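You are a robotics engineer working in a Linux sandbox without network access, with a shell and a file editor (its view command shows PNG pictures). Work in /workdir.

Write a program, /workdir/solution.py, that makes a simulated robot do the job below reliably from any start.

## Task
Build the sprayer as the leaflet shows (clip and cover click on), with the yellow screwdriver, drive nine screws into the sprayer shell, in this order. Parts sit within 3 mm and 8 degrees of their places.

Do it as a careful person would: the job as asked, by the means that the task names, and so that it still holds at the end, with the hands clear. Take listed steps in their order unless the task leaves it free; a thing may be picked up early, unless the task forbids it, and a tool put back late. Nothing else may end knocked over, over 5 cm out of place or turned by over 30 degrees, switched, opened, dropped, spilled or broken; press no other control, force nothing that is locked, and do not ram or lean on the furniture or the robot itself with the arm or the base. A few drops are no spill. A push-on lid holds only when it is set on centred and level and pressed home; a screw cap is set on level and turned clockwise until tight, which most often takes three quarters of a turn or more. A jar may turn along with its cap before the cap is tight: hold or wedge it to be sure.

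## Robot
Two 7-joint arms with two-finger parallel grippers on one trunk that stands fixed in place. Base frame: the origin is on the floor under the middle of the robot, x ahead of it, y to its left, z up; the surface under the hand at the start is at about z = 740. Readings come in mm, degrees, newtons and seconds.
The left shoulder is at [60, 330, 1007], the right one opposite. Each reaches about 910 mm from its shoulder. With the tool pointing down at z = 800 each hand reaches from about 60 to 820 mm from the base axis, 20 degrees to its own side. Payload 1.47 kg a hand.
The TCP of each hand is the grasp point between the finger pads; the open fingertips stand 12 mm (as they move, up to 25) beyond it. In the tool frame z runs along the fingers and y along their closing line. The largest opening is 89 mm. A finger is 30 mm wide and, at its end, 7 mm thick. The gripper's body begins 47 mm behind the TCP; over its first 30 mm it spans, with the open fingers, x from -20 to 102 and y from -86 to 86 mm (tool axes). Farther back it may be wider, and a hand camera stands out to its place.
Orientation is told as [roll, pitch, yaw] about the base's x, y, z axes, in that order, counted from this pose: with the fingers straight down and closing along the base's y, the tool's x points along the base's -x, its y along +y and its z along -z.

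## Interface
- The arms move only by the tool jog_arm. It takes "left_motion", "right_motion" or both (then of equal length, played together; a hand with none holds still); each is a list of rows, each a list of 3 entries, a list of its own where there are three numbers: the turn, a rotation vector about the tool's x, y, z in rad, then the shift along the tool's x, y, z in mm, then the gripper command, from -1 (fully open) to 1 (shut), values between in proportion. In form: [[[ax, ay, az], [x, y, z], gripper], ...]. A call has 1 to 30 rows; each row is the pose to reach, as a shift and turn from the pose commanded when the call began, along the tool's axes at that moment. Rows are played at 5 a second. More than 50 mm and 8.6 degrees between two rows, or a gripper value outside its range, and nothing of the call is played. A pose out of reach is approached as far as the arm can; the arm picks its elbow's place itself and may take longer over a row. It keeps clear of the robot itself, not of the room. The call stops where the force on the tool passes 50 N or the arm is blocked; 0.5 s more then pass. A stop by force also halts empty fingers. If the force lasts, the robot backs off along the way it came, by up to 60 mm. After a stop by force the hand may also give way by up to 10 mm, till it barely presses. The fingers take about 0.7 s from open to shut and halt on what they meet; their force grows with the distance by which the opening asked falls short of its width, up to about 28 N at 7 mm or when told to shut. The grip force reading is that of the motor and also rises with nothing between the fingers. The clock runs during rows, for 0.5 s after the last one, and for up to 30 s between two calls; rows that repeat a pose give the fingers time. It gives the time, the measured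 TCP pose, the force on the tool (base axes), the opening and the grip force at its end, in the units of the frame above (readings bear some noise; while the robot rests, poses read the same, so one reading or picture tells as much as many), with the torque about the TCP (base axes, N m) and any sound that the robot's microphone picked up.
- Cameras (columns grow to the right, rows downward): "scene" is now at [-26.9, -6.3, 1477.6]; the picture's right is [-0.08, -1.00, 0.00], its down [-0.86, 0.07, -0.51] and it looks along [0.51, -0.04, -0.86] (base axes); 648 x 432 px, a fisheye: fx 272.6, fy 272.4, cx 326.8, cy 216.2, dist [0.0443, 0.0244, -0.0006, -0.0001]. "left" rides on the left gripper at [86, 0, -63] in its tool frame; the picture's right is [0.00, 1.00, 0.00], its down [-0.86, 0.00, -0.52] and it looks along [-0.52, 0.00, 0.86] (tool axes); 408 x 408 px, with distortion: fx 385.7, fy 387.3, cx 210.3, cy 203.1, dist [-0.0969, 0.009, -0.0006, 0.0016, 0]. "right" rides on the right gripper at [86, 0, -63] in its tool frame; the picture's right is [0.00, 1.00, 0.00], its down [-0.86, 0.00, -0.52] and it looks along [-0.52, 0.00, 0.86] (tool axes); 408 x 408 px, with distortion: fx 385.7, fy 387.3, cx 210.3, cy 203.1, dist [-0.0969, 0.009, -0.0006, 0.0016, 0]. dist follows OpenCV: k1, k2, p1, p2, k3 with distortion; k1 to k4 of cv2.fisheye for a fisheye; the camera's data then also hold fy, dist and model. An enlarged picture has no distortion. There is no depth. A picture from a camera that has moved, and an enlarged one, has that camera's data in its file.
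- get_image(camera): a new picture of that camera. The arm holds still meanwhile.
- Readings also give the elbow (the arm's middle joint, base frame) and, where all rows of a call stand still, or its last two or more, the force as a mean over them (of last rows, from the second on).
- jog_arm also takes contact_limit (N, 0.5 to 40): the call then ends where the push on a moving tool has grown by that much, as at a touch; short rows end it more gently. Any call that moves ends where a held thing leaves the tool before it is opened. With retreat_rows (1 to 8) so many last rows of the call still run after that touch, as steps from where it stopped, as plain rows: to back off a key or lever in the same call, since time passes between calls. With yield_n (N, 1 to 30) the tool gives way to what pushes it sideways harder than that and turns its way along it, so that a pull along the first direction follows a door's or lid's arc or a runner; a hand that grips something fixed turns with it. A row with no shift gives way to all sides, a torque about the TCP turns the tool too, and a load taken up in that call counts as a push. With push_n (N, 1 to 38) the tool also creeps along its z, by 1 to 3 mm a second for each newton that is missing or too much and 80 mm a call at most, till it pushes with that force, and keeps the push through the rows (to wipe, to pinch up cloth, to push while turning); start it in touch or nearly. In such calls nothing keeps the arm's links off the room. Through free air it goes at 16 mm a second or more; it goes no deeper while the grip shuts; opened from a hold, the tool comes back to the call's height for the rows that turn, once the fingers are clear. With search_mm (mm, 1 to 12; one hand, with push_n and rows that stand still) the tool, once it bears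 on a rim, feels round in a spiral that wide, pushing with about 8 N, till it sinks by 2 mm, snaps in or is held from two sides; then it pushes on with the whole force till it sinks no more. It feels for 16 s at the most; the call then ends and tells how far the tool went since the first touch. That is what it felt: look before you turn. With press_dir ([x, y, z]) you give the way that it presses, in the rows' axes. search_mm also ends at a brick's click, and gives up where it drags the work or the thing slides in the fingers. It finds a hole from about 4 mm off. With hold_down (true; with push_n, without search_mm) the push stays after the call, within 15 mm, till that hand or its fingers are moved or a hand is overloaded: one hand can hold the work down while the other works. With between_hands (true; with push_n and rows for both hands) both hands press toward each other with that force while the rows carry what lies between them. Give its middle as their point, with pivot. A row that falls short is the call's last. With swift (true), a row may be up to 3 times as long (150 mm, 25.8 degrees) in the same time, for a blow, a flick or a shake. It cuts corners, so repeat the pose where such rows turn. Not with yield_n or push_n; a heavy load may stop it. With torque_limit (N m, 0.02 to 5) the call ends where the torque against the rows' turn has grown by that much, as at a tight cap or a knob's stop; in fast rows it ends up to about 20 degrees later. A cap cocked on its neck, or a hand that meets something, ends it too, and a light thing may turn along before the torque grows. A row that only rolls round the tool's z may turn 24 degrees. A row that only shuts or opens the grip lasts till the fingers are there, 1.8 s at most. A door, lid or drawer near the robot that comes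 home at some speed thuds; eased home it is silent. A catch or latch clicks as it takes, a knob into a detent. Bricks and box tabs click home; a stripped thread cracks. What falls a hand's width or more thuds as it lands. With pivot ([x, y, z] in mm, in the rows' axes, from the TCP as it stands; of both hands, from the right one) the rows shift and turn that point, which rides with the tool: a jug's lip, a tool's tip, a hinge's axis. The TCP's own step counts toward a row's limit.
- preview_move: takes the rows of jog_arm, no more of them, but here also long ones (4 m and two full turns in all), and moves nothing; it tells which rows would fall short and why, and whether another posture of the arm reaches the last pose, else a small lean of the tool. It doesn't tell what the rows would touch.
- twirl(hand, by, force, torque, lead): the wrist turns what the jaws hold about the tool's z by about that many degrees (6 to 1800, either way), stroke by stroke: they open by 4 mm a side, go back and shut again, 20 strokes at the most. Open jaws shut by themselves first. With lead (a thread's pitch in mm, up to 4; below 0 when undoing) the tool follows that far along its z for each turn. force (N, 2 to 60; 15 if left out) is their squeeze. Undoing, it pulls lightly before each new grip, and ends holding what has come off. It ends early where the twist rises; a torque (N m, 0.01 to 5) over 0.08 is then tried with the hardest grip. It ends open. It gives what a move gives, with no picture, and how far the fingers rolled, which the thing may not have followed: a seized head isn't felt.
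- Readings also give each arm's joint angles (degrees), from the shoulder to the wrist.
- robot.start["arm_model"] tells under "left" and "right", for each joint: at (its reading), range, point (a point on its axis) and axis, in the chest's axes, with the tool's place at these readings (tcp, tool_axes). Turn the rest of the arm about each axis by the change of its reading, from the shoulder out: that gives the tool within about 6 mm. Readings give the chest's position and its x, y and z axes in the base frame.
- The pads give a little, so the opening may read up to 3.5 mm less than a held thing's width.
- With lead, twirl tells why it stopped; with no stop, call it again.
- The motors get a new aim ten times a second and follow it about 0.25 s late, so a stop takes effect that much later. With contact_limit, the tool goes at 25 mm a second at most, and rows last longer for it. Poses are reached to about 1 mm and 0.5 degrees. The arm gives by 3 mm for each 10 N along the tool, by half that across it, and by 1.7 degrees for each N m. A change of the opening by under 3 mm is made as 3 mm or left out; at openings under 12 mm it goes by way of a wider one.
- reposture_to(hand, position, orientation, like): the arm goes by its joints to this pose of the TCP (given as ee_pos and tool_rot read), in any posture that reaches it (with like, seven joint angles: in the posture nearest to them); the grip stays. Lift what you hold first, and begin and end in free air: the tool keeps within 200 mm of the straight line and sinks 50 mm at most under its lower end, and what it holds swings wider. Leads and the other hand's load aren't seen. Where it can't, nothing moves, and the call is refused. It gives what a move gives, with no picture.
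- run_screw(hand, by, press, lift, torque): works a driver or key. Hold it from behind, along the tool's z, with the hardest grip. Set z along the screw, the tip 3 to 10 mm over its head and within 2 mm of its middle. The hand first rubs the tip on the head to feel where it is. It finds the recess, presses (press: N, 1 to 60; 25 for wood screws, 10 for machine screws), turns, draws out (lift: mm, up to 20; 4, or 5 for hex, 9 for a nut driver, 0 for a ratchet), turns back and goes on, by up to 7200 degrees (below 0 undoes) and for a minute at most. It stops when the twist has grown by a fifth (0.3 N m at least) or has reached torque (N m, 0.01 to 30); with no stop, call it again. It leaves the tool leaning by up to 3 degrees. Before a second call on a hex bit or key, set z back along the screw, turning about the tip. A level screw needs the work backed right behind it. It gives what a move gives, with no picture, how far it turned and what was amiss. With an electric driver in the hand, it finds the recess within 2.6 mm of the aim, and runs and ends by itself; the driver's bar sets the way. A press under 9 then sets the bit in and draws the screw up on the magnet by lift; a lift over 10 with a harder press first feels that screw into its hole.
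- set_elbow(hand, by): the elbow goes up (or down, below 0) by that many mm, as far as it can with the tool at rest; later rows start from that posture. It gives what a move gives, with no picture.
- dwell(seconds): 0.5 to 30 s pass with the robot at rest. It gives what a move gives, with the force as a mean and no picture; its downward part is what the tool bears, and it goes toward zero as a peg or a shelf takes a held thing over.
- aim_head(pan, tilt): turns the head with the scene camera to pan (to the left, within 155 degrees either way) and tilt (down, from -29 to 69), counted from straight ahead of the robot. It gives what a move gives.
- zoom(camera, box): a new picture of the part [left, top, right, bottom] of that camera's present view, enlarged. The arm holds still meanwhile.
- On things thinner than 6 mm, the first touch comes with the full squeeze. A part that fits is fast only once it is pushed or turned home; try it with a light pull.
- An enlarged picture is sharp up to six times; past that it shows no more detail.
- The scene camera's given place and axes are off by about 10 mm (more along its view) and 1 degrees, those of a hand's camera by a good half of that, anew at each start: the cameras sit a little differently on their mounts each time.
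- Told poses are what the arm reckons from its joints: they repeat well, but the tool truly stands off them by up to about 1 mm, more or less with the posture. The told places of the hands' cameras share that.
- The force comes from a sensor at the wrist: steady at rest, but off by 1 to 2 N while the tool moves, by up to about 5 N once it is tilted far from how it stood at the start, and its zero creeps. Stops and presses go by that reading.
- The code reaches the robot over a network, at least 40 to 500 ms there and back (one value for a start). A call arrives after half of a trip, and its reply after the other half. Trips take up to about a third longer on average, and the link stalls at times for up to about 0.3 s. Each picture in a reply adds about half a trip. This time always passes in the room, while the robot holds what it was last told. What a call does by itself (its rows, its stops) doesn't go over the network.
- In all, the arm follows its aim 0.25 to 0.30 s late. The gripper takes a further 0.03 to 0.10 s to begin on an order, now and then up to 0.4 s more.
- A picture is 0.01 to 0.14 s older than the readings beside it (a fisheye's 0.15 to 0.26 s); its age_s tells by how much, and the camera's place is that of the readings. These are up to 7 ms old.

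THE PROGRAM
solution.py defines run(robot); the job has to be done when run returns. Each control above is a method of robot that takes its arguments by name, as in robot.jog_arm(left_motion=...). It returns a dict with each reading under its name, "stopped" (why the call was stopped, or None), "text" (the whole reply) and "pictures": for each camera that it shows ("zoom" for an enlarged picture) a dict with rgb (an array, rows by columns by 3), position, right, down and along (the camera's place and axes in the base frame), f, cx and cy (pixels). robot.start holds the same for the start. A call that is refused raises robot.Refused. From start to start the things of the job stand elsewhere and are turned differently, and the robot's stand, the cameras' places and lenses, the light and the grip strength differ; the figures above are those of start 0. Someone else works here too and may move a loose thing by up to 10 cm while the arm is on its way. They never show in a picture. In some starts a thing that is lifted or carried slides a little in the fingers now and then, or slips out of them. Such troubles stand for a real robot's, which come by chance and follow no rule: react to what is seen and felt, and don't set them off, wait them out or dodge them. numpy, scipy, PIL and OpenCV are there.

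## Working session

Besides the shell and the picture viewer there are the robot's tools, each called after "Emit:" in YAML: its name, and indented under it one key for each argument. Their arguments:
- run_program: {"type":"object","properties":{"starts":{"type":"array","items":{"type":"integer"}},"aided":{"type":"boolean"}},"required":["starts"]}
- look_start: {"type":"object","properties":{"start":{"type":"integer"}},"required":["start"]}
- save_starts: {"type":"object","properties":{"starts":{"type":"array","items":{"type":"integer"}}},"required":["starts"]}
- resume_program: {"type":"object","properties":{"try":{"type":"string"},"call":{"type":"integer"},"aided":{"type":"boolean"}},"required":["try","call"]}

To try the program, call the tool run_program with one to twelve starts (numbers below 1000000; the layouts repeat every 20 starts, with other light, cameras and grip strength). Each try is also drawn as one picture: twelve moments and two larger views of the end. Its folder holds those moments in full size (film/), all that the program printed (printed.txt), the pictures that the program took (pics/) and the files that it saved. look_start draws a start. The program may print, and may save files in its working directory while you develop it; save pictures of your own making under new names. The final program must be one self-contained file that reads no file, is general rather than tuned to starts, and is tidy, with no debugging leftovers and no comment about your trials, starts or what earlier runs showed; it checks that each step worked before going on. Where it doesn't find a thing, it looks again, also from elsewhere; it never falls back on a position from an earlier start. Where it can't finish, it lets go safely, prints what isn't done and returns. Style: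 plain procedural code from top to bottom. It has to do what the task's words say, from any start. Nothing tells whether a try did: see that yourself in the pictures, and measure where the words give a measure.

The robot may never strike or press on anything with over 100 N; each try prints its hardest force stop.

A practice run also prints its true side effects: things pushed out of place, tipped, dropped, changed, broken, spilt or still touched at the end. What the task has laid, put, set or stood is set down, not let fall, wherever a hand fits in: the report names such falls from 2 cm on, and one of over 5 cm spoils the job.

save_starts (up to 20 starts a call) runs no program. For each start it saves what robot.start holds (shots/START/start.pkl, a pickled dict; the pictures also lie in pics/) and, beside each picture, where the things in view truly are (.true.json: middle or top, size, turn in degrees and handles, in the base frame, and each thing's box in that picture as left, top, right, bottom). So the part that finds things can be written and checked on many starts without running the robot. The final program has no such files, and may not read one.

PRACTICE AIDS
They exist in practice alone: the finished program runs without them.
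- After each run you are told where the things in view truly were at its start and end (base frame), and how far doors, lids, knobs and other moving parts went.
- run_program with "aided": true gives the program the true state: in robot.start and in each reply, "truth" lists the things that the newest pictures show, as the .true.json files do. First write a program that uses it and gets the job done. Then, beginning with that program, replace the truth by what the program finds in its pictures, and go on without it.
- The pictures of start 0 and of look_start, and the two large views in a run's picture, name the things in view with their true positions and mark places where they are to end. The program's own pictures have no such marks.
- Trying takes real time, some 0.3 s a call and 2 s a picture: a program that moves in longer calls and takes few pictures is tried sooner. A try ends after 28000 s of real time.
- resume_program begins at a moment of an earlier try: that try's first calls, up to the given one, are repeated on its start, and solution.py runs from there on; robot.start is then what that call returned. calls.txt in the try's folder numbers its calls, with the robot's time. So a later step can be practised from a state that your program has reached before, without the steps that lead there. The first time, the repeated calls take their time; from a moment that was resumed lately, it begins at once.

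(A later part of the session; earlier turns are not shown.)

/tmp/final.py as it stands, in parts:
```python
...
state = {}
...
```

```bash
cd /workdir; tail -40 runs/066_start502/out.txt; echo ------; tail -60 runs/065_start509/out.txt; cat tools/final.py; wc -l src/*
```

```text
   watcher blocked True
   watcher blocked True
   watcher blocked True
   watcher blocked True
   watcher blocked True
   watch cost 7.93 1
   fits [0.79, 0.81, 0.8, 0.81, 0.51, 0.09, 0.09, 0.09, 0.13, 0.09, 0.1, 0.14, 0.16, 0.2, 0.19, 0.23, 0.79, 0.81, 0.81, 0.8, 0.81, 0.8, 0.81, 0.76, 0.36, 0.25, 0.23, 0.16, 0.14, 0.13, 0.11, 0.1]
   fits [0.8, 0.48, 0.79, 0.79, 0.5, 0.09, 0.08, 0.16, 0.1, 0.09, 0.08, 0.29, 0.3, 0.31, 0.32, 0.8, 0.8, 0.8, 0.81, 0.8, 0.81, 0.81, 0.8, 0.61, 0.27, 0.15, 0.17, 0.13, 0.13, 0.04, 0.05, 0.07]
   watch driver 0.81 slid 2.54 [0.15, -0.87, 2.17] [-0.16, -0.9, 0.39]  [745.79, -185.69, 797.66] [746.39, -185.69, 794.11]
   glance driver moved 3.27 share 0.96 0.96 [-0.07, 1.13, -2.49] w 33.6
   tracks [-26.18, -91.62, -168.28, -262.7]
    home [-0.35, -0.34, -0.43] 0.25
   lower 3.5 True off [0.15, -0.66, 8.13] F [0.2, -0.7, -2.2]
   placed driver 0 -1.87 [0.18, -0.57, -1.78]
   release driver sprung 0.09 rose 0.0 [0.2, -0.7, -2.2] 770.27
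   opened driver 770.67 39.2 0.1
   tracks [-29.45, -94.73, -174.73, -254.73]
  screw at right [-0.32, 0.61, 0.0] -1.0
  screw contrast 6 0.5600000023841858
  screw at right [-0.35, 0.74, 0.0] -1.0
  screw contrast 8 0.5099999904632568
  screw at right [-0.29, 0.98, 0.0] -1.0
  screw contrast 7 0.5199999809265137
  screw at right [-0.15, 0.65, 0.0] -1.0
  screw contrast 5 0.5899999737739563
  screw at right [-0.2, 0.68, 0.0] -1.0
  screw contrast 1 0.5400000214576721
  screw at right [-0.1, 0.54, 0.0] -1.0
  screw contrast 0 0.550000011920929
  screw at right [-0.25, 0.47, 0.0] -1.0
  screw contrast 2 0.550000011920929
  screw at right [-0.46, 0.39, 0.0] -1.0
  screw contrast 3 0.5799999833106995
  screw at right [-0.1, 0.59, 0.0] -1.0
  screw contrast 4 0.5299999713897705
  cover step -0.08 [-0.65, -0.29]
   tracks [-93.49, -80.0]
   tumbled 1.53 against 1.53
inspect driver right 1.53 [745.04, -185.86, 757.38] [125.69, -0.35, 0.0] moved [1.01, 0.37] ground [0.38, 0.35] 
DONE ['screws'] 1327.3 106.16
------
TROUBLE no plan for clip
  spots clip left [[495.57, 79.9, 775.65]] near [489.0, 74.0, 800.0]
   tumbled 1.89 against 1.4
inspect clip left 1.84 [488.83, 73.85, 775.35] [134.98, -56.71, 136.15] moved [9.06, 147.34] ground [0.0, 0.0] 
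TROUBLE no plan for clip
  spots clip scene [[488.5, 78.15, 783.0]] near [502.95, 0.06, 771.65]
reposture right [57.4, -78.0, -43.1, 129.5, -47.2, 114.9, -67.8] [-35.44, -36.52, 0.0, 135.64, 0.11, 81.07, -125.46] [299.37, -499.74, 1048.99]
   -> [-33.3, -36.6, -1.6, 135.6, -0.8, 81.0, -124.5] (np.float64(0.31622776601679126), np.float64(0.17305384295122203))
reposture right [17.2, 43.9, 49.7, 82.0, -43.5, 78.1, -46.9] [54.16, 33.33, -3.82, 84.45, -9.91, 66.96, -64.88] [468.37, 112.38, 884.34]
   -> [52.7, 33.0, -2.0, 84.7, -11.0, 66.8, -64.4] (np.float64(0.8480316548477836), np.float64(0.3025350169445668))
   tumbled 1.65 against 0.88
inspect clip right 1.6 [489.49, 73.76, 775.63] [-45.13, 56.64, -135.67] moved [8.64, 123.24] ground [0.0, 0.0] 
TROUBLE no plan for clip
  spots clip right [[494.02, 78.97, 783.0]] near [502.95, 0.06, 771.65]
   tumbled 1.76 against 0.9
inspect clip right 1.71 [489.45, 73.69, 775.23] [131.29, -54.9, 139.15] moved [10.45, 149.17] ground [0.0, 0.0] 
inspect clip right 1.75 [489.44, 73.61, 775.29] [131.42, -54.99, 139.02] moved [0.1, 0.12] ground [0.0, 0.0] 
TROUBLE no plan for clip
TROUBLE the clip was not found where it can be grasped 460.0 
  spots clip scene [[488.5, 78.15, 783.0]] near [489.0, 74.0, 800.0]
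   tumbled 1.72 against 1.02
inspect clip right 1.67 [489.13, 73.23, 774.9] [-47.11, 55.91, -137.83] moved [9.5, 124.44] ground [0.0, 0.0] 
TROUBLE no plan for clip
  spots clip right [[497.52, 78.88, 775.65]] near [489.0, 74.0, 800.0]
   tumbled 1.9 against 1.12
inspect clip left 1.85 [488.82, 73.9, 775.23] [-45.41, 56.59, -136.6] moved [10.03, 123.89] ground [0.0, 0.0] 
inspect clip left 1.89 [488.77, 73.77, 775.6] [-45.22, 56.57, -136.21] moved [0.39, 0.25] ground [0.0, 0.0] 
TROUBLE no plan for clip
  spots clip scene [[485.52, 77.94, 783.0]] near [502.95, 0.06, 771.65]
   tumbled 1.82 against 0.59
inspect clip right 1.77 [489.69, 73.52, 775.46] [-47.77, 55.31, -138.27] moved [9.68, 124.7] ground [0.0, 0.0] 
TROUBLE no plan for clip
reposture right [80.2, 40.9, -49.9, 86.8, 32.7, 67.7, -15.3] [43.71, 30.39, -0.01, 88.25, -0.03, 61.33, 3.74] [499.17, 89.49, 890.38]
   -> [44.0, 30.4, -0.3, 88.0, 0.1, 61.7, 3.9] (np.float64(0.6356605825203084), np.float64(0.294651200623503))
  spots clip right [[494.41, 79.46, 775.65]] near [502.95, 0.06, 771.65]
   tumbled 1.78 against 0.86
inspect clip right 1.73 [489.29, 73.68, 775.28] [131.38, -54.96, 139.13] moved [7.73, 149.08] ground [0.0, 0.0] 
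TROUBLE no plan for clip
TROUBLE the clip was not found where it can be grasped 601.5 
  spots clip scene [[488.5, 78.15, 783.0]] near [489.0, 74.0, 800.0]
   tumbled 1.88 against 1.13
inspect clip left 1.83 [488.64, 73.99, 775.34] [-45.11, 56.73, -136.19] moved [8.72, 123.64] ground [0.0, 0.0] 
TROUBLE no plan for clip
  spots clip left [[496.3, 79.32, 775.65]] near [489.0, 74.0, 800.0]
   tumbled 1.89 against 1.41
inspect clip left 1.84 [488.82, 73.84, 775.16] [134.62, -56.62, 136.55] moved [9.28, 147.39] ground [0.0, 0.0] 
TROUBLE no plan for clip
found clip 0.5 [755.09, 519.09, 748.72]
  spots clip scene [[488.5, 78.15, 783.0]] near [502.95, 0.06, 771.65]
   tumbled 1.89 against 1.17
inspect clip left 1.84 [488.73, 73.94, 775.4] [-45.23, 56.64, -136.34] moved [8.69, 123.74] ground [0.0, 0.0] 
TROUBLE no plan for clip
  spots clip left [[493.29, 79.06, 775.65]] near [502.95, 0.06, 771.65]
   tumbled 1.89 against 1.2
inspect clip left 1.84 [488.57, 73.72, 775.18] [134.16, -56.4, 137.07] moved [7.14, 147.54] ground [0.0, 0.0] 
TROUBLE no plan for clip
found clip 0.48 [755.12, 519.04, 748.71]
TROUBLE the clip was not found where it can be grasped 726.0 
FAILED the clip was not found where it can be grasped
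DONE ['head'] 726.0 249.33
"""Strips the development aids from src and writes the final file."""
import ast, glob, re, sys, builtins
src = "".join(open(f).read() for f in sorted(glob.glob('/workdir/src/[0-9]*.py')))
drop = re.compile(r'^\s*(say\(|if [^:]*: say\(|checkpoint\(|COUNT\[|KEYS\.|extra = \{k|if extra and KEYS|if reply\["stopped"\] and "as much|keep\(\{|views\[0\]\["fit"\]|view\["fit"\]|view\["mouth"\]|if CHAOS)')
tree = ast.parse(src); lines = src.split("\n"); gone = set()
for node in ast.walk(tree):
    if isinstance(node, ast.stmt) and drop.match(lines[node.lineno - 1]) and node.col_offset == len(lines[node.lineno - 1]) - len(lines[node.lineno - 1].lstrip()):
        gone |= set(range(node.lineno - 1, node.end_lineno))
src = "\n".join(l for i, l in enumerate(lines) if i not in gone)
while True:
    calls = [n for n in ast.walk(ast.parse(src)) if isinstance(n, ast.Call) and getattr(n.func, 'id', '') == 'keep']
    if not calls: break
    src = src.replace(ast.get_source_segment(src, calls[0]), ast.get_source_segment(src, calls[0].args[0]), 1)
for a, b in [("[view for view in look_at_bosses(hand, pose)]", "look_at_bosses(hand, pose)"),
             ("for attempt, offset in enumerate(aims(hand, over_well(well, yaw, 15), 2)):", "for offset in aims(hand, over_well(well, yaw, 15), 2):"),
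             ("    stop = move(hand, goal, step=step, contact_limit=limit)\n", "    move(hand, goal, step=step, contact_limit=limit)\n"),
             ("    except Trouble as trouble:\n        if state[hand][\"load\"] and holds_on", "    except Trouble:\n        if state[hand][\"load\"] and holds_on")]:
    assert a in src, a
    src = src.replace(a, b)
src = src.rstrip() + "\n"
tree = ast.parse(src)
top = {}
for n in tree.body:
    if isinstance(n, (ast.FunctionDef, ast.ClassDef)): top[n.name] = n
    elif isinstance(n, (ast.Import, ast.ImportFrom)): top.update({(a.asname or a.name): n for a in n.names})
    elif isinstance(n, ast.Assign): top.update({x.id: n for t in n.targets for x in ast.walk(t) if isinstance(x, ast.Name) and isinstance(x.ctx, ast.Store)})
used = {x.id for x in ast.walk(tree) if isinstance(x, ast.Name) and isinstance(x.ctx, ast.Load)}
print("unused globals:", [k for k in top if k not in used and k != 'run'])
for f in [n for n in tree.body if isinstance(n, ast.FunctionDef)]:
    stores = {x.id for x in ast.walk(f) if isinstance(x, ast.Name) and isinstance(x.ctx, ast.Store)} | {a.arg for x in ast.walk(f) if isinstance(x, ast.arguments) for a in x.args + [v for v in (x.vararg, x.kwarg) if v]}
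    stores |= {x.name for x in ast.walk(f) if isinstance(x, (ast.ExceptHandler, ast.FunctionDef)) and x.name and x is not f}
    loads = {x.id for x in ast.walk(f) if isinstance(x, ast.Name) and isinstance(x.ctx, ast.Load)}
    if stores - loads - {'_'}: print("unused in", f.name, stores - loads - {'_'})
    if loads - stores - set(top) - set(dir(builtins)): print("UNDEFINED in", f.name, loads - stores - set(top) - set(dir(builtins)))
    if stores & set(top): print("shadows in", f.name, stores & set(top))
print("long lines:", [i + 1 for i, l in enumerate(src.split("\n")) if len(l) > 140], "lines:", src.count("\n"))
open(sys.argv[1] if len(sys.argv) > 1 else '/workdir/solution.py', 'w').write(src)
   449 src/10_base.py
    72 src/12_solids.py
   131 src/15_models.py
    27 src/20_holes.py
   147 src/30_calibrate.py
   179 src/40_fit.py
   157 src/45_search.py
   296 src/50_bench.py
   262 src/60_plan.py
   682 src/70_steps.py
    60 src/80_run.py
    56 src/dev.py
  2518 total
```

```bash
cd /workdir; python - <<'E'
p='tools/final.py'
s=open(p).read()
a=''',
             ("    except Trouble as trouble:\\n        if state[hand][\\"load\\"] and holds_on", "    except Trouble:\\n        if state[hand][\\"load\\"] and holds_on")]:'''
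assert a in s
s=s.replace(a,']:')
open(p,'w').write(s)
E
python tools/final.py; sed -n 1,620p solution.py
```

```text
unused globals: []
long lines: [] lines: 2405
"""Builds the sprayer after its leaflet and drives the nine screws.

Poses are 4 x 4 matrices in the base frame, lengths are in mm and angles in degrees.
"""
from contextlib import suppress

import cv2
import numpy as np
from scipy.ndimage import maximum_filter1d
from scipy.optimize import least_squares
from scipy.spatial import ConvexHull, cKDTree
from scipy.spatial.transform import Rotation

HANDS = ("left", "right")
SIDE = {"left": 1, "right": -1}
X, Y, Z = np.eye(3)

state = {}


class Trouble(Exception):
    """A step did not work."""


class Missing(Trouble):
    """A whole search for a thing came to nothing."""


# ---------------------------------------------------------------- poses

def shift(*xyz):
    pose = np.eye(4)
    pose[:3, 3] = np.ravel(xyz)
    return pose


def turn(axis, degrees=None):
    """A turn about an axis, or by a rotation vector in radians where no angle is given."""
    vector = np.asarray(axis, float)
    if degrees is not None:
        vector = vector / np.linalg.norm(vector) * np.radians(degrees)
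    pose = np.eye(4)
    pose[:3, :3] = cv2.Rodrigues(vector)[0]
    return pose


def inverse(pose):
    out = np.eye(4)
    out[:3, :3] = pose[:3, :3].T
    out[:3, 3] = -pose[:3, :3].T @ pose[:3, 3]
    return out


def apply(pose, points):
    return np.asarray(points, float) @ pose[:3, :3].T + pose[:3, 3]


def rotation_vector(pose):
    return Rotation.from_matrix(pose[:3, :3]).as_rotvec()


def nudge(step):
    """The pose of a small step: a rotation vector, then a shift."""
    return shift(step[3:6]) @ turn(step[:3])


def gap(a, b):
    """Distance and angle between two poses."""
    step = inverse(a) @ b
    return np.linalg.norm(step[:3, 3]), np.degrees(np.linalg.norm(rotation_vector(step)))


def blend(a, b, share):
    """The pose that lies a share of the way from a to b."""
    first = rotation_vector(a)
    return shift((1 - share) * a[:3, 3] + share * b[:3, 3]) @ turn(first) @ turn(share * rotation_vector(turn(-first) @ b))


def heading(vector):
    return np.degrees(np.arctan2(vector[1], vector[0]))


def swing(a, b):
    """The shortest turn that takes direction a to direction b."""
    axis = np.cross(a, b)
    sine = np.linalg.norm(axis)
    return turn(axis / max(sine, 1e-9) * np.arctan2(sine, np.dot(a, b)))


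def raised(pose, by):
    return shift(0, 0, by) @ pose


def pointing_down(yaw, tilt=0.0):
    """A tool orientation; a positive tilt turns the hand's camera towards the vertical."""
    return turn(Z, yaw) @ turn(Y, 180 + tilt)


# ---------------------------------------------------------------- arm kinematics

def forward(hand, joints):
    """Tool places, tool axes, Jacobians and elbow places for rows of joint angles."""
    model = state["arm_model"][hand]
    axes = np.tile(np.eye(3), (len(joints), 1, 1))
    offset = np.zeros((len(joints), 3))
    lines, points = [], []
    for j in range(7):
        axis = np.array(model["axis"][j]) / np.linalg.norm(model["axis"][j])
        point = np.array(model["point"][j])
        lines.append(axes @ axis)
        points.append(axes @ point + offset)
        cross = np.cross(np.eye(3), axis)
        angle = np.radians(joints[:, j] - model["at"][j])[:, None, None]
        axes = axes @ (np.eye(3) + np.sin(angle) * cross + (1 - np.cos(angle)) * (cross @ cross))
        offset = points[-1] - axes @ point
    tcp = axes @ np.array(model["tcp"]) + offset
    lines, points = np.stack(lines, 2), np.stack(points, 2)
    jacobian = np.concatenate([np.cross(lines, tcp[:, :, None] - points, axis=1), 200 * lines], 1)
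    return tcp + state["chest"], axes @ np.array(model["tool_axes"]).T, jacobian, points[:, :, 3] + state["chest"]


def converge(hand, poses, joints, rounds):
    """Moves rows of joint angles towards the poses. The last joint is left to turn without end."""
    low, high = np.array(state["arm_model"][hand]["range"]).T + [[6], [-6]]
    low[3], low[6], high[6] = 38, -np.inf, np.inf
    for _ in range(rounds):
        tcp, axes, jacobian, _ = forward(hand, joints)
        twist = Rotation.from_matrix(poses[:, :3, :3] @ axes.transpose(0, 2, 1)).as_rotvec()
        error = np.hstack([poses[:, :3, 3] - tcp, 200 * twist])
        damped = jacobian @ jacobian.transpose(0, 2, 1) + 50 * np.eye(6)
        step = np.degrees(jacobian.transpose(0, 2, 1) @ np.linalg.solve(damped, error[:, :, None]))[:, :, 0]
        step /= np.maximum(1, np.abs(step).max(1, keepdims=True) / 25)
        joints = np.clip(joints + step, low, high)
    return joints, np.linalg.norm(error, axis=1)


def postures(hand, poses):
    """Elbow-up joint angles for each pose, and how easy it is (below 0: out of reach)."""
    poses = np.array(poses).reshape(-1, 4, 4)
    wrist = poses[:, :3, 3] - 250 * poses[:, :3, 2] - state["arm_model"][hand]["point"][0]
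    joints = np.tile([0.0, 25, 0, 95, 0, 60, 0], (len(poses), 1))
    joints[:, 0] = state["arm_model"][hand]["axis"][0][2] * heading(wrist.T)
    _, axes, jacobian, _ = forward(hand, joints)
    across = np.cross(axes[:, :, 1], poses[:, :3, 1])
    joints[:, 6] = np.degrees(np.arctan2((across * jacobian[:, 3:, 6]).sum(1) / 200,
                                         (axes[:, :, 1] * poses[:, :3, 1]).sum(1)))
    joints, error = converge(hand, poses, joints, 14)
    joints[:, 6] = (joints[:, 6] + 180) % 360 - 180
    ease = np.min([(joints[:, 3] - 40) / 25, (165 - joints[:, 3]) / 20, (168 - np.abs(joints[:, 6])) / 20,
                   (joints[:, 5] - 15) / 20, (165 - joints[:, 5]) / 20, (110 - np.abs(joints[:, 4])) / 40,
                   np.ones(len(poses))], axis=0)
    return joints, np.where(error < 1, ease, -9)


# ---------------------------------------------------------------- moving the hands

def call(control, **arguments):
    reply = getattr(state["robot"], control)(**arguments)
    if "t" in reply:
        state["reply"] = reply
        state["heard"] += str(reply.get("heard", ""))
    return reply


def reading(hand, name):
    return np.array(state["reply"][f"{hand}_{name}"], float)


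def tool(hand):
    """The measured pose of a hand."""
    roll, pitch, yaw = reading(hand, "tool_rot")
    return shift(reading(hand, "ee_pos") + state[hand]["offset"]) @ turn(Z, yaw) @ turn(Y, pitch) @ turn(X, roll) @ turn(Y, 180)


def rows_of(hand, poses):
    steps = [inverse(state[hand]["aim"]) @ pose for pose in poses]
    return {f"{hand}_motion": [[rotation_vector(step).tolist(), step[:3, 3].tolist(), state[hand]["grip"]] for step in steps]}


def play(hand, poses, **options):
    """Plays the poses as rows and keeps track of the commanded pose. Returns why it stopped, or None."""
    arm = state[hand]
    for first in range(0, len(poses), 20):
        way = [arm["aim"], *poses[first:first + 20]]
        stop = call("jog_arm", **rows_of(hand, way[1:]), **options)["stopped"]
        distance, angle = gap(way[-1], tool(hand))
        if "push_n" in options:
            arm["aim"] = tool(hand)
        elif stop:
            arm["aim"] = blend(nearest_on_way(way, tool(hand)), tool(hand), 0)
        elif options or max(gap(way[0], way[-1])) < 0.01:
            arm["aim"] = blend(way[-1], tool(hand), 0)
        elif distance > 6 or angle > 3:
            arm["aim"], stop = tool(hand), "fell short"
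        else:
            arm["aim"] = blend(way[-1], tool(hand), np.interp(distance, [1, 2.5], [0.25, 0.9]))
        if stop:
            return stop
    return None


def nearest_on_way(way, pose):
    fine = [p for a, b in zip(way, way[1:]) for p in between(a, b, 0.25, 0.25)]
    return min(fine, key=lambda p: np.linalg.norm(p[:3, 3] - pose[:3, 3]) + np.abs(p - pose)[:3, :3].sum() * 20)


def between(a, b, step=45.0, angle=8.0, extra_twist=0.0):
    """Poses on the straight way from a to b, ending with b."""
    lean = swing(a[:3, 2], b[:3, 2])
    twist = heading((inverse(lean @ a) @ b)[:3, 0]) + extra_twist
    lean, way = rotation_vector(lean), b[:3, 3] - a[:3, 3]
    degrees = np.hypot(np.degrees(np.linalg.norm(lean)), twist)
    count = int(np.ceil(max(np.linalg.norm(way) / step, degrees / angle, 1)))
    poses = []
    for part in np.arange(1, count + 1) / count:
        pose = turn(lean * part) @ a @ turn(Z, twist * part)
        pose[:3, 3] = a[:3, 3] + way * part
        poses.append(pose)
    return poses


def through(poses, step=45.0):
    return [pose for a, b in zip(poses, poses[1:]) for pose in between(a, b, step)]


def move(hand, goal, step=45.0, **options):
    return play(hand, between(state[hand]["aim"], goal, step), **options)


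def home_in(hand, goal):
    """A short move that is repeated while the arm stands well off its goal."""
    for _ in range(3):
        if move(hand, goal):
            raise Trouble(f"the {hand} hand was stopped on its way")
        if gap(goal, tool(hand))[0] < 1.3:
            return


def set_opening(hand, width):
    """Opens or shuts the fingers and returns the opening that they reach."""
    grip = float(np.clip(1 - width / 44.4, -1, 1))
    if grip != state[hand]["grip"]:
        state[hand]["grip"] = grip
        play(hand, [state[hand]["aim"]])
    return float(reading(hand, "gripper_width"))


def follow(hand, poses):
    """The joint angles that the arm would end with after the poses, or None where it would get stuck."""
    joints = reading(hand, "joint angles")[None]
    for pose in poses:
        joints, error = converge(hand, pose[None], joints, 3)
        if error[0] > 8 or abs(joints[0, 6]) > 178:
            return None
    return joints[0]


def ground_tracks(hand, goal, extra_twist):
    """Finely spaced poses from the hand to the goal: straight, or drawn back towards the robot round something tall. The best first."""
    start, step, tracks = state[hand]["aim"], 8 if state[hand]["load"] else 11, []
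    for back in (0, 80, 160, 240):
        first, last = (shift(min(0, max(start[0, 3], goal[0, 3]) - back - pose[0, 3]), 0, 0) @ pose for pose in (start, goal))
        line = [start] + between(start, first, step) + between(first, last, step, 1.95, extra_twist) + between(last, goal, step)
        climbing = np.maximum(0, -90 - room_for(hand, line, 30)).sum()
        tracks.append((-back - climbing / 10, line))
        if not climbing:
            break
    return [line for _, line in ranked(tracks)]


def way_to(hand, goal):
    """Rows that take the hand to the goal, no higher than what stands between requires; None where the arm could not follow."""
    start, wanted = state[hand]["aim"], postures(hand, goal)[0][0]
    for extra_twist in (0, 360, -360):
        for line in ground_tracks(hand, goal, extra_twist):
            lifts = maximum_filter1d(np.maximum(0, 10 - room_for(hand, line)), 15)
            knots = [raised(line[k], lifts[k]) for k in [*range(0, len(line) - 2, 4), -1]]
            way = through([start] * int(lifts[0] > 0) + knots + [goal] * int(lifts[-1] > 0))
            end = follow(hand, way)
            if end is not None and abs(end[6] - wanted[6]) < 120:
                return way
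    return None


def clear_way_to(hand, goal):
    """Such rows, if the robot's own preview finds that they keep clear of the other arm too."""
    way = way_to(hand, goal)
    if way is not None and "fall short" not in call("preview_move", **rows_of(hand, way[::-(len(way) // 30 + 1)][::-1]))["text"]:
        return way
    return None


def reposture(hand, pose):
    """Takes the arm by its joints to a pose in free air, with the elbow up. Returns whether it went."""
    angles = Rotation.from_matrix((pose @ turn(Y, 180))[:3, :3]).as_euler("xyz", degrees=True)
    try:
        call("reposture_to", hand=hand, position=(pose[:3, 3] - state[hand]["offset"]).tolist(), orientation=angles.tolist(),
             like=postures(hand, pose)[0][0].tolist())
    except state["robot"].Refused:
        return False
    state[hand]["aim"] = pose if max(gap(pose, tool(hand))) < 3 else tool(hand)
    return True


def rise(hand, room):
    """Goes straight up until the hand has so much room below it."""
    for by in range(0, 200, 20):
        if room_for(hand, [raised(state[hand]["aim"], by)])[0] > room:
            break
    if by:
        move(hand, raised(state[hand]["aim"], by))


def twisted(hand):
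    """Whether the upper arm has wound far away from the elbow-up posture."""
    return abs(reading(hand, "joint angles")[2]) > 45


def travel(hand, goal):
    """Takes the hand to the goal, directly or else by way of a fresh posture."""
    if max(gap(state[hand]["aim"], goal)) < 1.5:
        return
    first = int(twisted(hand) and not state[hand]["load"])
    for detour in ("none", "on the spot", (450, 260, 940), (500, 330, 960), (330, 380, 1020))[first:]:
        if detour == "on the spot":
            rise(hand, 70)
            reposture(hand, state[hand]["aim"])
        elif detour != "none":
            back, turned = (shift(np.multiply(detour, [1, SIDE[hand], 1]) - pose[:3, 3]) @ pose for pose in (state[hand]["aim"], goal))
            rise(hand, 70)
            play(hand, way_to(hand, back) or between(state[hand]["aim"], back))
            reposture(hand, turned)
        way = way_to(hand, goal)
        stop = "fell short" if way is None else play(hand, way)
        if stop is None:
            return
        if stop != "fell short":
            raise Trouble(f"the {hand} hand was stopped on its way: {stop}")
    raise Trouble(f"the {hand} arm cannot get there")


def parking(hand):
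    return shift(300, 500 * SIDE[hand], 1050) @ pointing_down(90 * SIDE[hand])


def park(hand):
    travel(hand, parking(hand))


def other(hand):
    return HANDS[hand == "left"]


# ---------------------------------------------------------------- cameras

def told_pose(picture):
    left, _, right = np.linalg.svd(np.array([picture["right"], picture["down"], picture["along"]]).T)
    pose = shift(picture["position"])
    pose[:3, :3] = left @ right
    return pose


def camera_pose(camera):
    if camera == "scene":
        return state["scene"]["told"] @ state["scene"]["error"]
    return tool(camera) @ state[camera]["mount"] @ state[camera]["error"]


def pixel_in_frame(camera, point):
    """Where a point lies in a camera's plain picture, and the pixels per mm there."""
    lens = state[camera]["lens"]
    local = apply(inverse(camera_pose(camera)), point)
    radius = np.hypot(*local[:2]) / max(local[2], 1e-6)
    if lens["model"] == "fisheye":
        angle = np.arctan(radius)
        bent = angle * (1 + lens["dist"][0] * angle ** 2 + lens["dist"][1] * angle ** 4)
    else:
        bent = radius * (1 + lens["dist"][0] * min(radius, 1) ** 2)
    pixel = [lens["cx"], lens["cy"]] + lens["f"] * bent * local[:2] / max(np.hypot(*local[:2]), 1e-6)
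    return pixel, lens["f"] / np.linalg.norm(local)


def look(camera, point, field):
    """An enlarged picture about a point, some field mm wide."""
    pixel, scale = pixel_in_frame(camera, point)
    size = np.array(state[camera]["lens"]["rgb"].shape[1::-1])
    half = min(scale * field, size[1]) / 2
    middle = np.clip(pixel, half, size - half)
    picture = call("zoom", camera=camera, box=[*(middle - half).tolist(), *(middle + half).tolist()])["pictures"]["zoom"]
    told = shift(state[camera]["offset"]) @ told_pose(picture)
    rgb = np.clip(np.asarray(picture["rgb"]) * state[camera]["gains"], 0, 255).astype(np.uint8)
    return {"camera": camera, "rgb": rgb, "told": told, "pose": told @ state[camera]["error"],
            "f": picture["f"], "middle": np.array([picture["cx"], picture["cy"]]),
            "hands": {h: (tool(h), float(reading(h, "gripper_width"))) for h in HANDS}}


def project(view, points):
    local = apply(inverse(view["pose"]), points)
    return view["middle"] + view["f"] * local[..., :2] / local[..., 2:]


def in_sight(view, points):
    pixels = project(view, points)
    return (apply(inverse(view["pose"]), points)[..., 2] > 50) & ((pixels > 0) & (pixels < view["rgb"].shape[1::-1])).all(-1)


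def on_level(view, pixels, height):
    """The points at a given height that are seen at the pixels."""
    flat = (np.asarray(pixels, float) - view["middle"]) / view["f"]
    rays = np.concatenate([flat, np.ones_like(flat[..., :1])], -1) @ view["pose"][:3, :3].T
    eye = view["pose"][:3, 3]
    return eye + rays * (height - eye[2]) / rays[..., 2:]


def scale_at(view, point):
    return view["f"] / apply(inverse(view["pose"]), point)[2]


def viewpoint(hand, point, distance, yaw, tilt):
    """The tool pose that puts the point in the middle of the hand's picture."""
    return shift(point) @ pointing_down(yaw, tilt) @ shift(
        -apply(state[hand]["mount"], [0, 0, distance]))


def begin(robot):
    start = robot.start
    state.clear()
    state.update(robot=robot, reply=start, arm_model=start["arm_model"], chest=np.array(start["chest position"]),
                 things={}, done=[], grasps={}, lost={}, blocked=[], heard="", cradled=set(CRADLES),
                 tall=np.full((450, 800), TABLE, np.float32))
    for camera in ("scene",) + HANDS:
        state[camera] = {"lens": start["pictures"][camera], "error": np.eye(4), "offset": np.zeros(3), "gains": np.ones(3)}
    for hand in HANDS:
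        state[hand].update(mount=inverse(tool(hand)) @ told_pose(start["pictures"][hand]), aim=tool(hand), grip=-1.0, load=None)
        park(hand)
    call("aim_head", pan=0, tilt=55)
    state["scene"]["told"] = told_pose(call("get_image", camera="scene")["pictures"]["scene"])


# ---------------------------------------------------------------- convex solids

def solid(colour, corners):
    """A convex piece: its corners, its planes, and points along its edges with the two faces that meet there."""
    corners = np.array(corners, float)
    hull = ConvexHull(corners)
    rim = []
    for face, (ends, adjacent) in enumerate(zip(hull.simplices, hull.neighbors)):
        for k, neighbour in enumerate(adjacent):
            first, second = hull.equations[[face, neighbour], :3]
            if face < neighbour and first @ second < 0.9999:
                a, b = corners[np.delete(ends, k)]
                length = np.linalg.norm(b - a)
                count = int(round(length / 1.5))
                rim += [[a + (b - a) * (j + 0.5) / count, (b - a) / length, first, second] for j in range(count)]
    return {"colour": colour, "corners": corners[hull.vertices], "rim": np.array(rim).reshape(-1, 4, 3),
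            "planes": np.unique(hull.equations.round(4), axis=0)}


def block(colour, xs, ys, zs, bevel=0.0):
    signs = np.array([[a, b, c] for a in (-1, 1) for b in (-1, 1) for c in (-1, 1)])
    low, high = np.sort([xs, ys, zs]).T
    return solid(colour, np.vstack([(low + high) / 2 + signs * ((high - low) / 2 - bevel * (1 - axis)) for axis in np.eye(3)]))


def lathe(colour, profile, pose=np.eye(4)):
    """A round piece about the x axis, from pairs of place and radius."""
    angles = np.linspace(0, 2 * np.pi, 32 if max(r for _, r in profile) > 5 else 12, endpoint=False)
    return solid(colour, apply(pose, [[x, r * np.cos(a), r * np.sin(a)] for x, r in profile for a in angles]))


def arch(colour, xs, middle, half_width, floor, height):
    """A vault along x with full shoulders."""
    angles = np.linspace(0.01, np.pi - 0.01, 21)
    across, up = np.sign(np.cos(angles)) * np.abs(np.cos(angles)) ** 0.6, np.sin(angles) ** 0.6
    return solid(colour, [[x, middle + half_width * a, floor + height * b] for x in xs for a, b in [(1, 0), (-1, 0), *zip(across, up)]])


def ribs(rows, pose, floor, colour="light"):
    """Blocks on a floor, from rows of x from, x to, y from, y to, top."""
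    return [solid(colour, apply(pose, [[x, y, z] for x in row[:2] for y in row[2:4] for z in (floor, row[4])])) for row in rows]


def posts(x, inner, outer, top):
    """Rows for the four posts of a cradle."""
    return [(a * x - 1.5, a * x + 1.5, b * inner, b * outer, top) for a in (-1, 1) for b in (-1, 1)]


def corners_of(pieces):
    return np.vstack([piece["corners"] for piece in pieces])


def cast(bodies, eye, rays):
    """Where rays from the eye first meet one of the (pieces, pose) bodies: multiple of the ray, colour, normal.

    Only the first body keeps its colours.
    """
    depth, colour, normal = np.full(len(rays), np.inf), np.full(len(rays), "", "U8"), np.zeros((len(rays), 3))
    for index, (pieces, pose) in enumerate(bodies):
        origin, local = apply(inverse(pose), eye), rays @ pose[:3, :3]
        for piece in pieces:
            planes = piece["planes"]
            facing = local @ planes[:, :3].T + 1e-12
            reach = -(planes[:, :3] @ origin + planes[:, 3]) / facing
            entry = np.where(facing < 0, reach, -np.inf)
            near = entry.max(1)
            hit = (near < np.where(facing > 0, reach, np.inf).min(1)) & (near < depth) & (near > 0)
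            depth[hit], colour[hit] = near[hit], "other" if index else piece["colour"]
            normal[hit] = planes[entry[hit].argmax(1), :3] @ pose[:3, :3].T
    return depth, colour, normal


# ---------------------------------------------------------------- the sprayer
# Each part's axes are those of the shell once it is in: x towards the tip, y away from the grip, z up.

TABLE = 740.0
SHELL_MIDDLE = 31.65
NOSE = 91.0
LEAFLET = (420, 193, 265)

# From the middle of the nest: the corners of the bench, and how far back the lower edge of the leaning sign hangs over it.
BENCH = np.array([[-255, -600], [400, 600]])
SIGN = 320

BOSSES = np.array([[-100, 81.5, 17.4], [-100, 38.5, 17.4], [-12, 79.5, 20.4], [98, 80.5, 17.6], [98, 39.5, 17.6],
                   [-83, 20, 16.2], [-9, 20, 16.2], [-83, -81, 16.2], [-13, -81, 16.2]])
BOSS_GROUPS = [[0, 1, 5], [2, 6], [3, 4], [7, 8]]

ACROSS = turn(Z, 90)
SHAPES = {
    "motor": [lathe("black", [(-15.5, 11.4), (-14.9, 12), (-8.9, 12)]), lathe("steel", [(-8.9, 12), (14.1, 12), (15, 11.1)]),
              lathe("brass", [(16, 2.8), (17, 2.8)]), lathe("brass", [(17, 1), (20.2, 1)])],
    "head": [block("black", (-14, 7), (-13, 13), (-13, 13), 1.5), block("light", (7, 14), (-13, 13), (-13, 13), 1.4),
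             solid("light", [[x, y, z] for x, y in ((-3.4, 6.4), (-3.4, -6.4), (4, 0)) for z in (12, 13.1)]),
             block("light", (-10.2, -3.4), (-2.2, 2.2), (12, 13.1))],
    "clip": [block("orange", (-6, 6), (-16, 16), (6, 8.5), 0.6)]
            + [solid("orange", [[x, side * y, z] for x in (-6, 6)
                                for y, z in ((12.6, 6), (15.8, 6), (15.8, -8.4), (13.6, -8.4), (12.6, -7))]) for side in (-1, 1)],
    "filter": [lathe("yellow", [(-15, 9.3), (-14.3, 9.9), (14.3, 9.9), (15, 9.3)]), lathe("light", [(-18, 2), (18, 2)])],
    "green": [block("green", (-17, 17), (-0.8, 0.8), (-15, 15)), block("light", (4, 10), (-5, -0.8), (-11, -4), 0.3),
              block("black", (-8, 2), (-2.5, -0.8), (-9, -1))]
             + [block("brass", (x - 1.5, x + 1.5), (-0.9, -0.7), (8, 13)) for x in np.linspace(-12.5, 12.5, 6)],
    "jet": [lathe("brass", [(-11, 6.2), (-10.2, 7), (10.2, 7), (11, 6.2)]), lathe("brass", [(11, 3.1), (30.3, 3.1), (33, 1.8)])],
    "lamp": [block("blue", (-0.8, 0.8), (-16, 16), (1.5, 13))]
            + [block("blue", (-0.8, 0.8), (4.4 * side, 16 * side), (-13, 1.5)) for side in (-1, 1)]
            + [block("light", (0.8, 1.8), (y * side - 2, y * side + 2), (z - 2, z + 2))
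               for y, z in ((4, 8), (9.5, 2), (8.5, -6)) for side in (-1, 1)],
    "black": [block("black", (-8, 8), (-2.25, 2.25), (-14, 13.7), 0.6), block("light", (-2.8, 2.8), (-2.5, 2.5), (-2.2, 14))],
    "red": [block("red", (-8, 8), (-2.25, 2.25), (-14, 13.7), 0.6), block("light", (-2.8, 2.8), (-2.5, 2.5), (-2.2, 14))],
    "cell": [lathe("purple", [(-32.3, 8), (-31.3, 9), (22.7, 9)], ACROSS), lathe("light", [(22.7, 9), (31.3, 9), (32.3, 8)], ACROSS)],
    "switch": [block("teal", (-10, 10), (-3.2, 3.2), (-10.5, 8.8), 0.4), block("light", (-3, 3), (-1.6, 1.6), (8.8, 10.6), 0.3)],
    "driver": [lathe("yellow", [(-91, 14), (-88, 17), (-77, 17)]), lathe("black", [(-77, 17), (-9, 17)]),
               lathe("yellow", [(-9, 17), (41, 17), (55, 8)]), lathe("light", [(55, 5.5), (60, 5.5), (65, 2)]),
               lathe("light", [(65, 1.9), (91, 1.9)])],
    "holder": [lathe("black", [(-35, 34), (-29, 34)], turn(Y, -90)), lathe("black", [(-29, 22), (35, 22)], turn(Y, -90))],
    "cover": [arch("light", (-111, -94), 60, 30, -13.5, 24), arch("light", (-94, 2), 60, 32.5, -13.5, 27),
              arch("light", (2, 111), 60, 30, -13.5, 24), block("light", (-92, -56), (-80, 32), (-13.5, 6.5)),
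              block("light", (-17, -2), (-80, 32), (-13.5, 6.5)), block("light", (-56, -17), (12, 32), (-13.5, 6.5)),
              solid("light", [[-47 + side * x, y, z] for side in (-1, 1) for z in (-13.5, 6.5)
                              for x, y in ((45, -72), (45, -80), (43.5, -86), (39, -90.5), (33, -92))])],
}
WELLS = np.column_stack([BOSSES[:, :2], [7.5, 7.5, 10.5, 7.5, 7.5, 6.5, 6.5, 6.5, 6.5]])

# The cover has next to no play towards the shell's nose piece, so it is set on a little to the rear.
COVER_LEAD_IN = (-0.6, 0, 0)
WELL_DEPTH = 8.0
WELL_ORDER = [6, 8, 7, 5, 1, 0, 2, 3, 4]
PRESS_POINTS = {"clip": [(0, 0, 8.5)] * 3, "cover": [(-20, 60, 13.5), (-40, 24, 6.5), (20, 60, 10.5)]}

# Where each part sits in the shell, in the order of the leaflet, and where it waits on the parts board.
SEATS = {"motor": (-76.5, 60, 7), "head": (-41.1, 60, 7), "clip": (-76.5, 60, 12.5), "filter": (38.9, 60, 7),
         "green": (-2.2, 60, 5.7), "jet": (72.9, 60, 7), "lamp": (90.4, 60, 9.5), "black": (-75.2, -65.8, 5.4),
         "red": (-75.2, 5.9, 5.4), "cell": (-75.2, -30, 8.8), "switch": (-37.2, 21.4, 8.8), "cover": (0, 0, 19.5)}
UNLATCHED = [name for name in SEATS if name not in ("motor", "clip", "cover")]
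CRADLES = {"motor": (-68, 78, 14), "filter": (-68, 11, 12), "green": (68, 78, 17), "jet": (-8, 11, 9), "lamp": (72, 11, 15),
           "red": (-22, -37, 16), "black": (-22, -87, 16), "cell": (-78, -63.5, 11)}

SHAPES["board"] = [block("light", (-110, 110), (-112.5, 112.5), (-6, 0))] + [
    piece for pose, rows in (
        (shift(-68, 78, 0), posts(12.8, 12.2, 14.5, 12)), (shift(0, 78, 0), posts(11.2, 13.2, 15.6, 11)),
        (shift(68, 78, 0), posts(14.2, 1, 3, 11)), (shift(-68, 11, 0), posts(12.3, 10.2, 12.7, 11)),
        (shift(-8, 11, 0), posts(8.3, 7.2, 9.7, 8.5)), (shift(72, 11, 0) @ ACROSS, posts(13.3, 1, 3, 11)),
        (shift(-22, -37, 0), posts(5, 2.6, 4.5, 11)), (shift(-22, -87, 0), posts(5, 2.6, 4.5, 11)),
        (shift(-78, -63.5, 0) @ ACROSS, posts(29.8, 9.2, 11.8, 10.5)), (shift(28, -60, 0), posts(7, 3.3, 5.3, 11)))
    for piece in ribs(rows, pose, 0)]
SHAPES["shell"] = ribs([
    (-111, 111, 34, 86, -4), (-111, 111, 84, 92.5, 6), (-111, 111, 27, 36, 6), (-111, -106, 29, 91, 6), (106, 111, 29, 91, 6),
    (111, 118, 36, 84, 16), (45, 75, 17, 34, 20), (-93, -2, -91, 30, -4), (-93, -89.5, -91, 30, 6), (-5.5, -2, -91, 30, 6),
    (-93, -2, -91, -87.5, 6), (-60.5, -56.5, -72, 14, 6), (-18, -14, -72, 14, 6), (-58, -16, 12, 16.5, 6), (-58, -16, -74, -70, 6),
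    (-43.5, -37, 84, 87, 11), (46.5, 53, 84, 87, 11), (21.5, 28, 33, 36, 11), (-90, -87, -76.5, -70, 11),
    (-49, -42, -88, -85, 11), (-8.5, -5, -32, -25, 11),
    (-94.3, -92, 54, 66, 4), (-61, -55, 54, 66, 4), (-27, -15, 54, 66, 5), (10.5, 24, 54, 66, 5), (54, 62, 54, 66, 4),
    (84, 86.2, 54, 66, 3), (-85, -68, 73, 77, 5), (-85, -68, 43, 47, 5), (87.5, 93.4, 71.9, 78.2, 9), (87.5, 93.4, 41.8, 48.1, 9),
    (-85.5, -65, 1.5, 10.2, 5), (-85.5, -65, -70.2, -61.5, 5), (-49.5, -25, 16, 27, 6)], np.eye(4), -20) + [
    piece for pose, rows in (
        (shift(-76.5, 60, 0), posts(12.8, 12.2, 14.8, 6) + posts(7, 12.9, 17, 9)), (shift(-41.1, 60, 0), posts(11.2, 13.2, 15.8, 3)),
        (shift(38.9, 60, 0), posts(12.3, 10.2, 12.8, 6)), (shift(72.9, 60, 0), posts(8.3, 7.2, 9.8, 7)),
        (shift(-75.2, -30, 0) @ ACROSS, posts(29.8, 9.2, 12, 9)))
    for piece in ribs(rows, pose, -20)] + [
    lathe("light", [(-20, 2.7), (z + 0.5, 2.7)], shift(x, y, 0) @ turn(Y, -90)) for x, y, z in BOSSES]
STOPS = ribs([(*row, 5.2) for row in (
    (-121, -111.3, 45.2, 74.8), (113.2, 122.8, 45.5, 75), (-69.7, -40.2, 93.1, 102.9), (60.4, 90.1, 92.3, 101.9),
    (82.4, 105, 18.6, 28.9), (-103, -93.5, -64.7, -40.2), (-1.6, 8.5, -64.7, -40.2), (-59.5, -30.1, -102, -92.3))],
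    np.eye(4), -25.5, "black")
SHAPES["nest"] = ribs([(-127.4, 127.8, -107.4, 110, -25.5)], np.eye(4), -SHELL_MIDDLE) + STOPS + ribs(
    [(-84.7, -75.2, 48.3, 71.7, -20.2), (85.3, 94.8, 48.4, 71.9, -20.2), (-84.6, -9.8, -87.7, -76.2, -14.5)], np.eye(4), -25.5, "black")

# The two halves of the housing are recognised by their screw holes.
MARKS = {"shell": BOSSES, "cover": WELLS}
HOLE_RADII = {"shell": 1.0, "cover": 3.2}

# Along which of its axes the fingers may close on a thing, and how wide it is there.
GRIPS = {"motor": [(X, 30.5), (Y, 24)], "head": [(Y, 26), (X, 28), (Z, 26)], "clip": [(X, 12), (Y, 31.6)],
         "filter": [(X, 30), (Y, 19.8)], "green": [(Y, 1.6), (X, 34), (Z, 30)], "jet": [(Y, 14)],
         "lamp": [(X, 1.6), (Y, 32), (Z, 26)], "black": [(Y, 4.5), (X, 16), (Z, 28)], "red": [(Y, 4.5), (X, 16), (Z, 28)],
         "cell": [(X, 18)], "switch": [(Y, 6.4), (X, 20)], "driver": [(Y, 34)], "cover": [(X, 15)], "shell": [(X, 15)]}

# A circuit board that has fallen flat is pinched by its edges, with the fingertips on the bench; there it counts as this thick.
SLABS = {"green": [block("green", (-17, 17), (-3, 3), (-15, 15))], "lamp": [block("blue", (-3, 3), (-16, 16), (-13, 13))]}

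# The big things are taken by a piece near their centre of weight: the grip's front bar, and the driver's waist.
```

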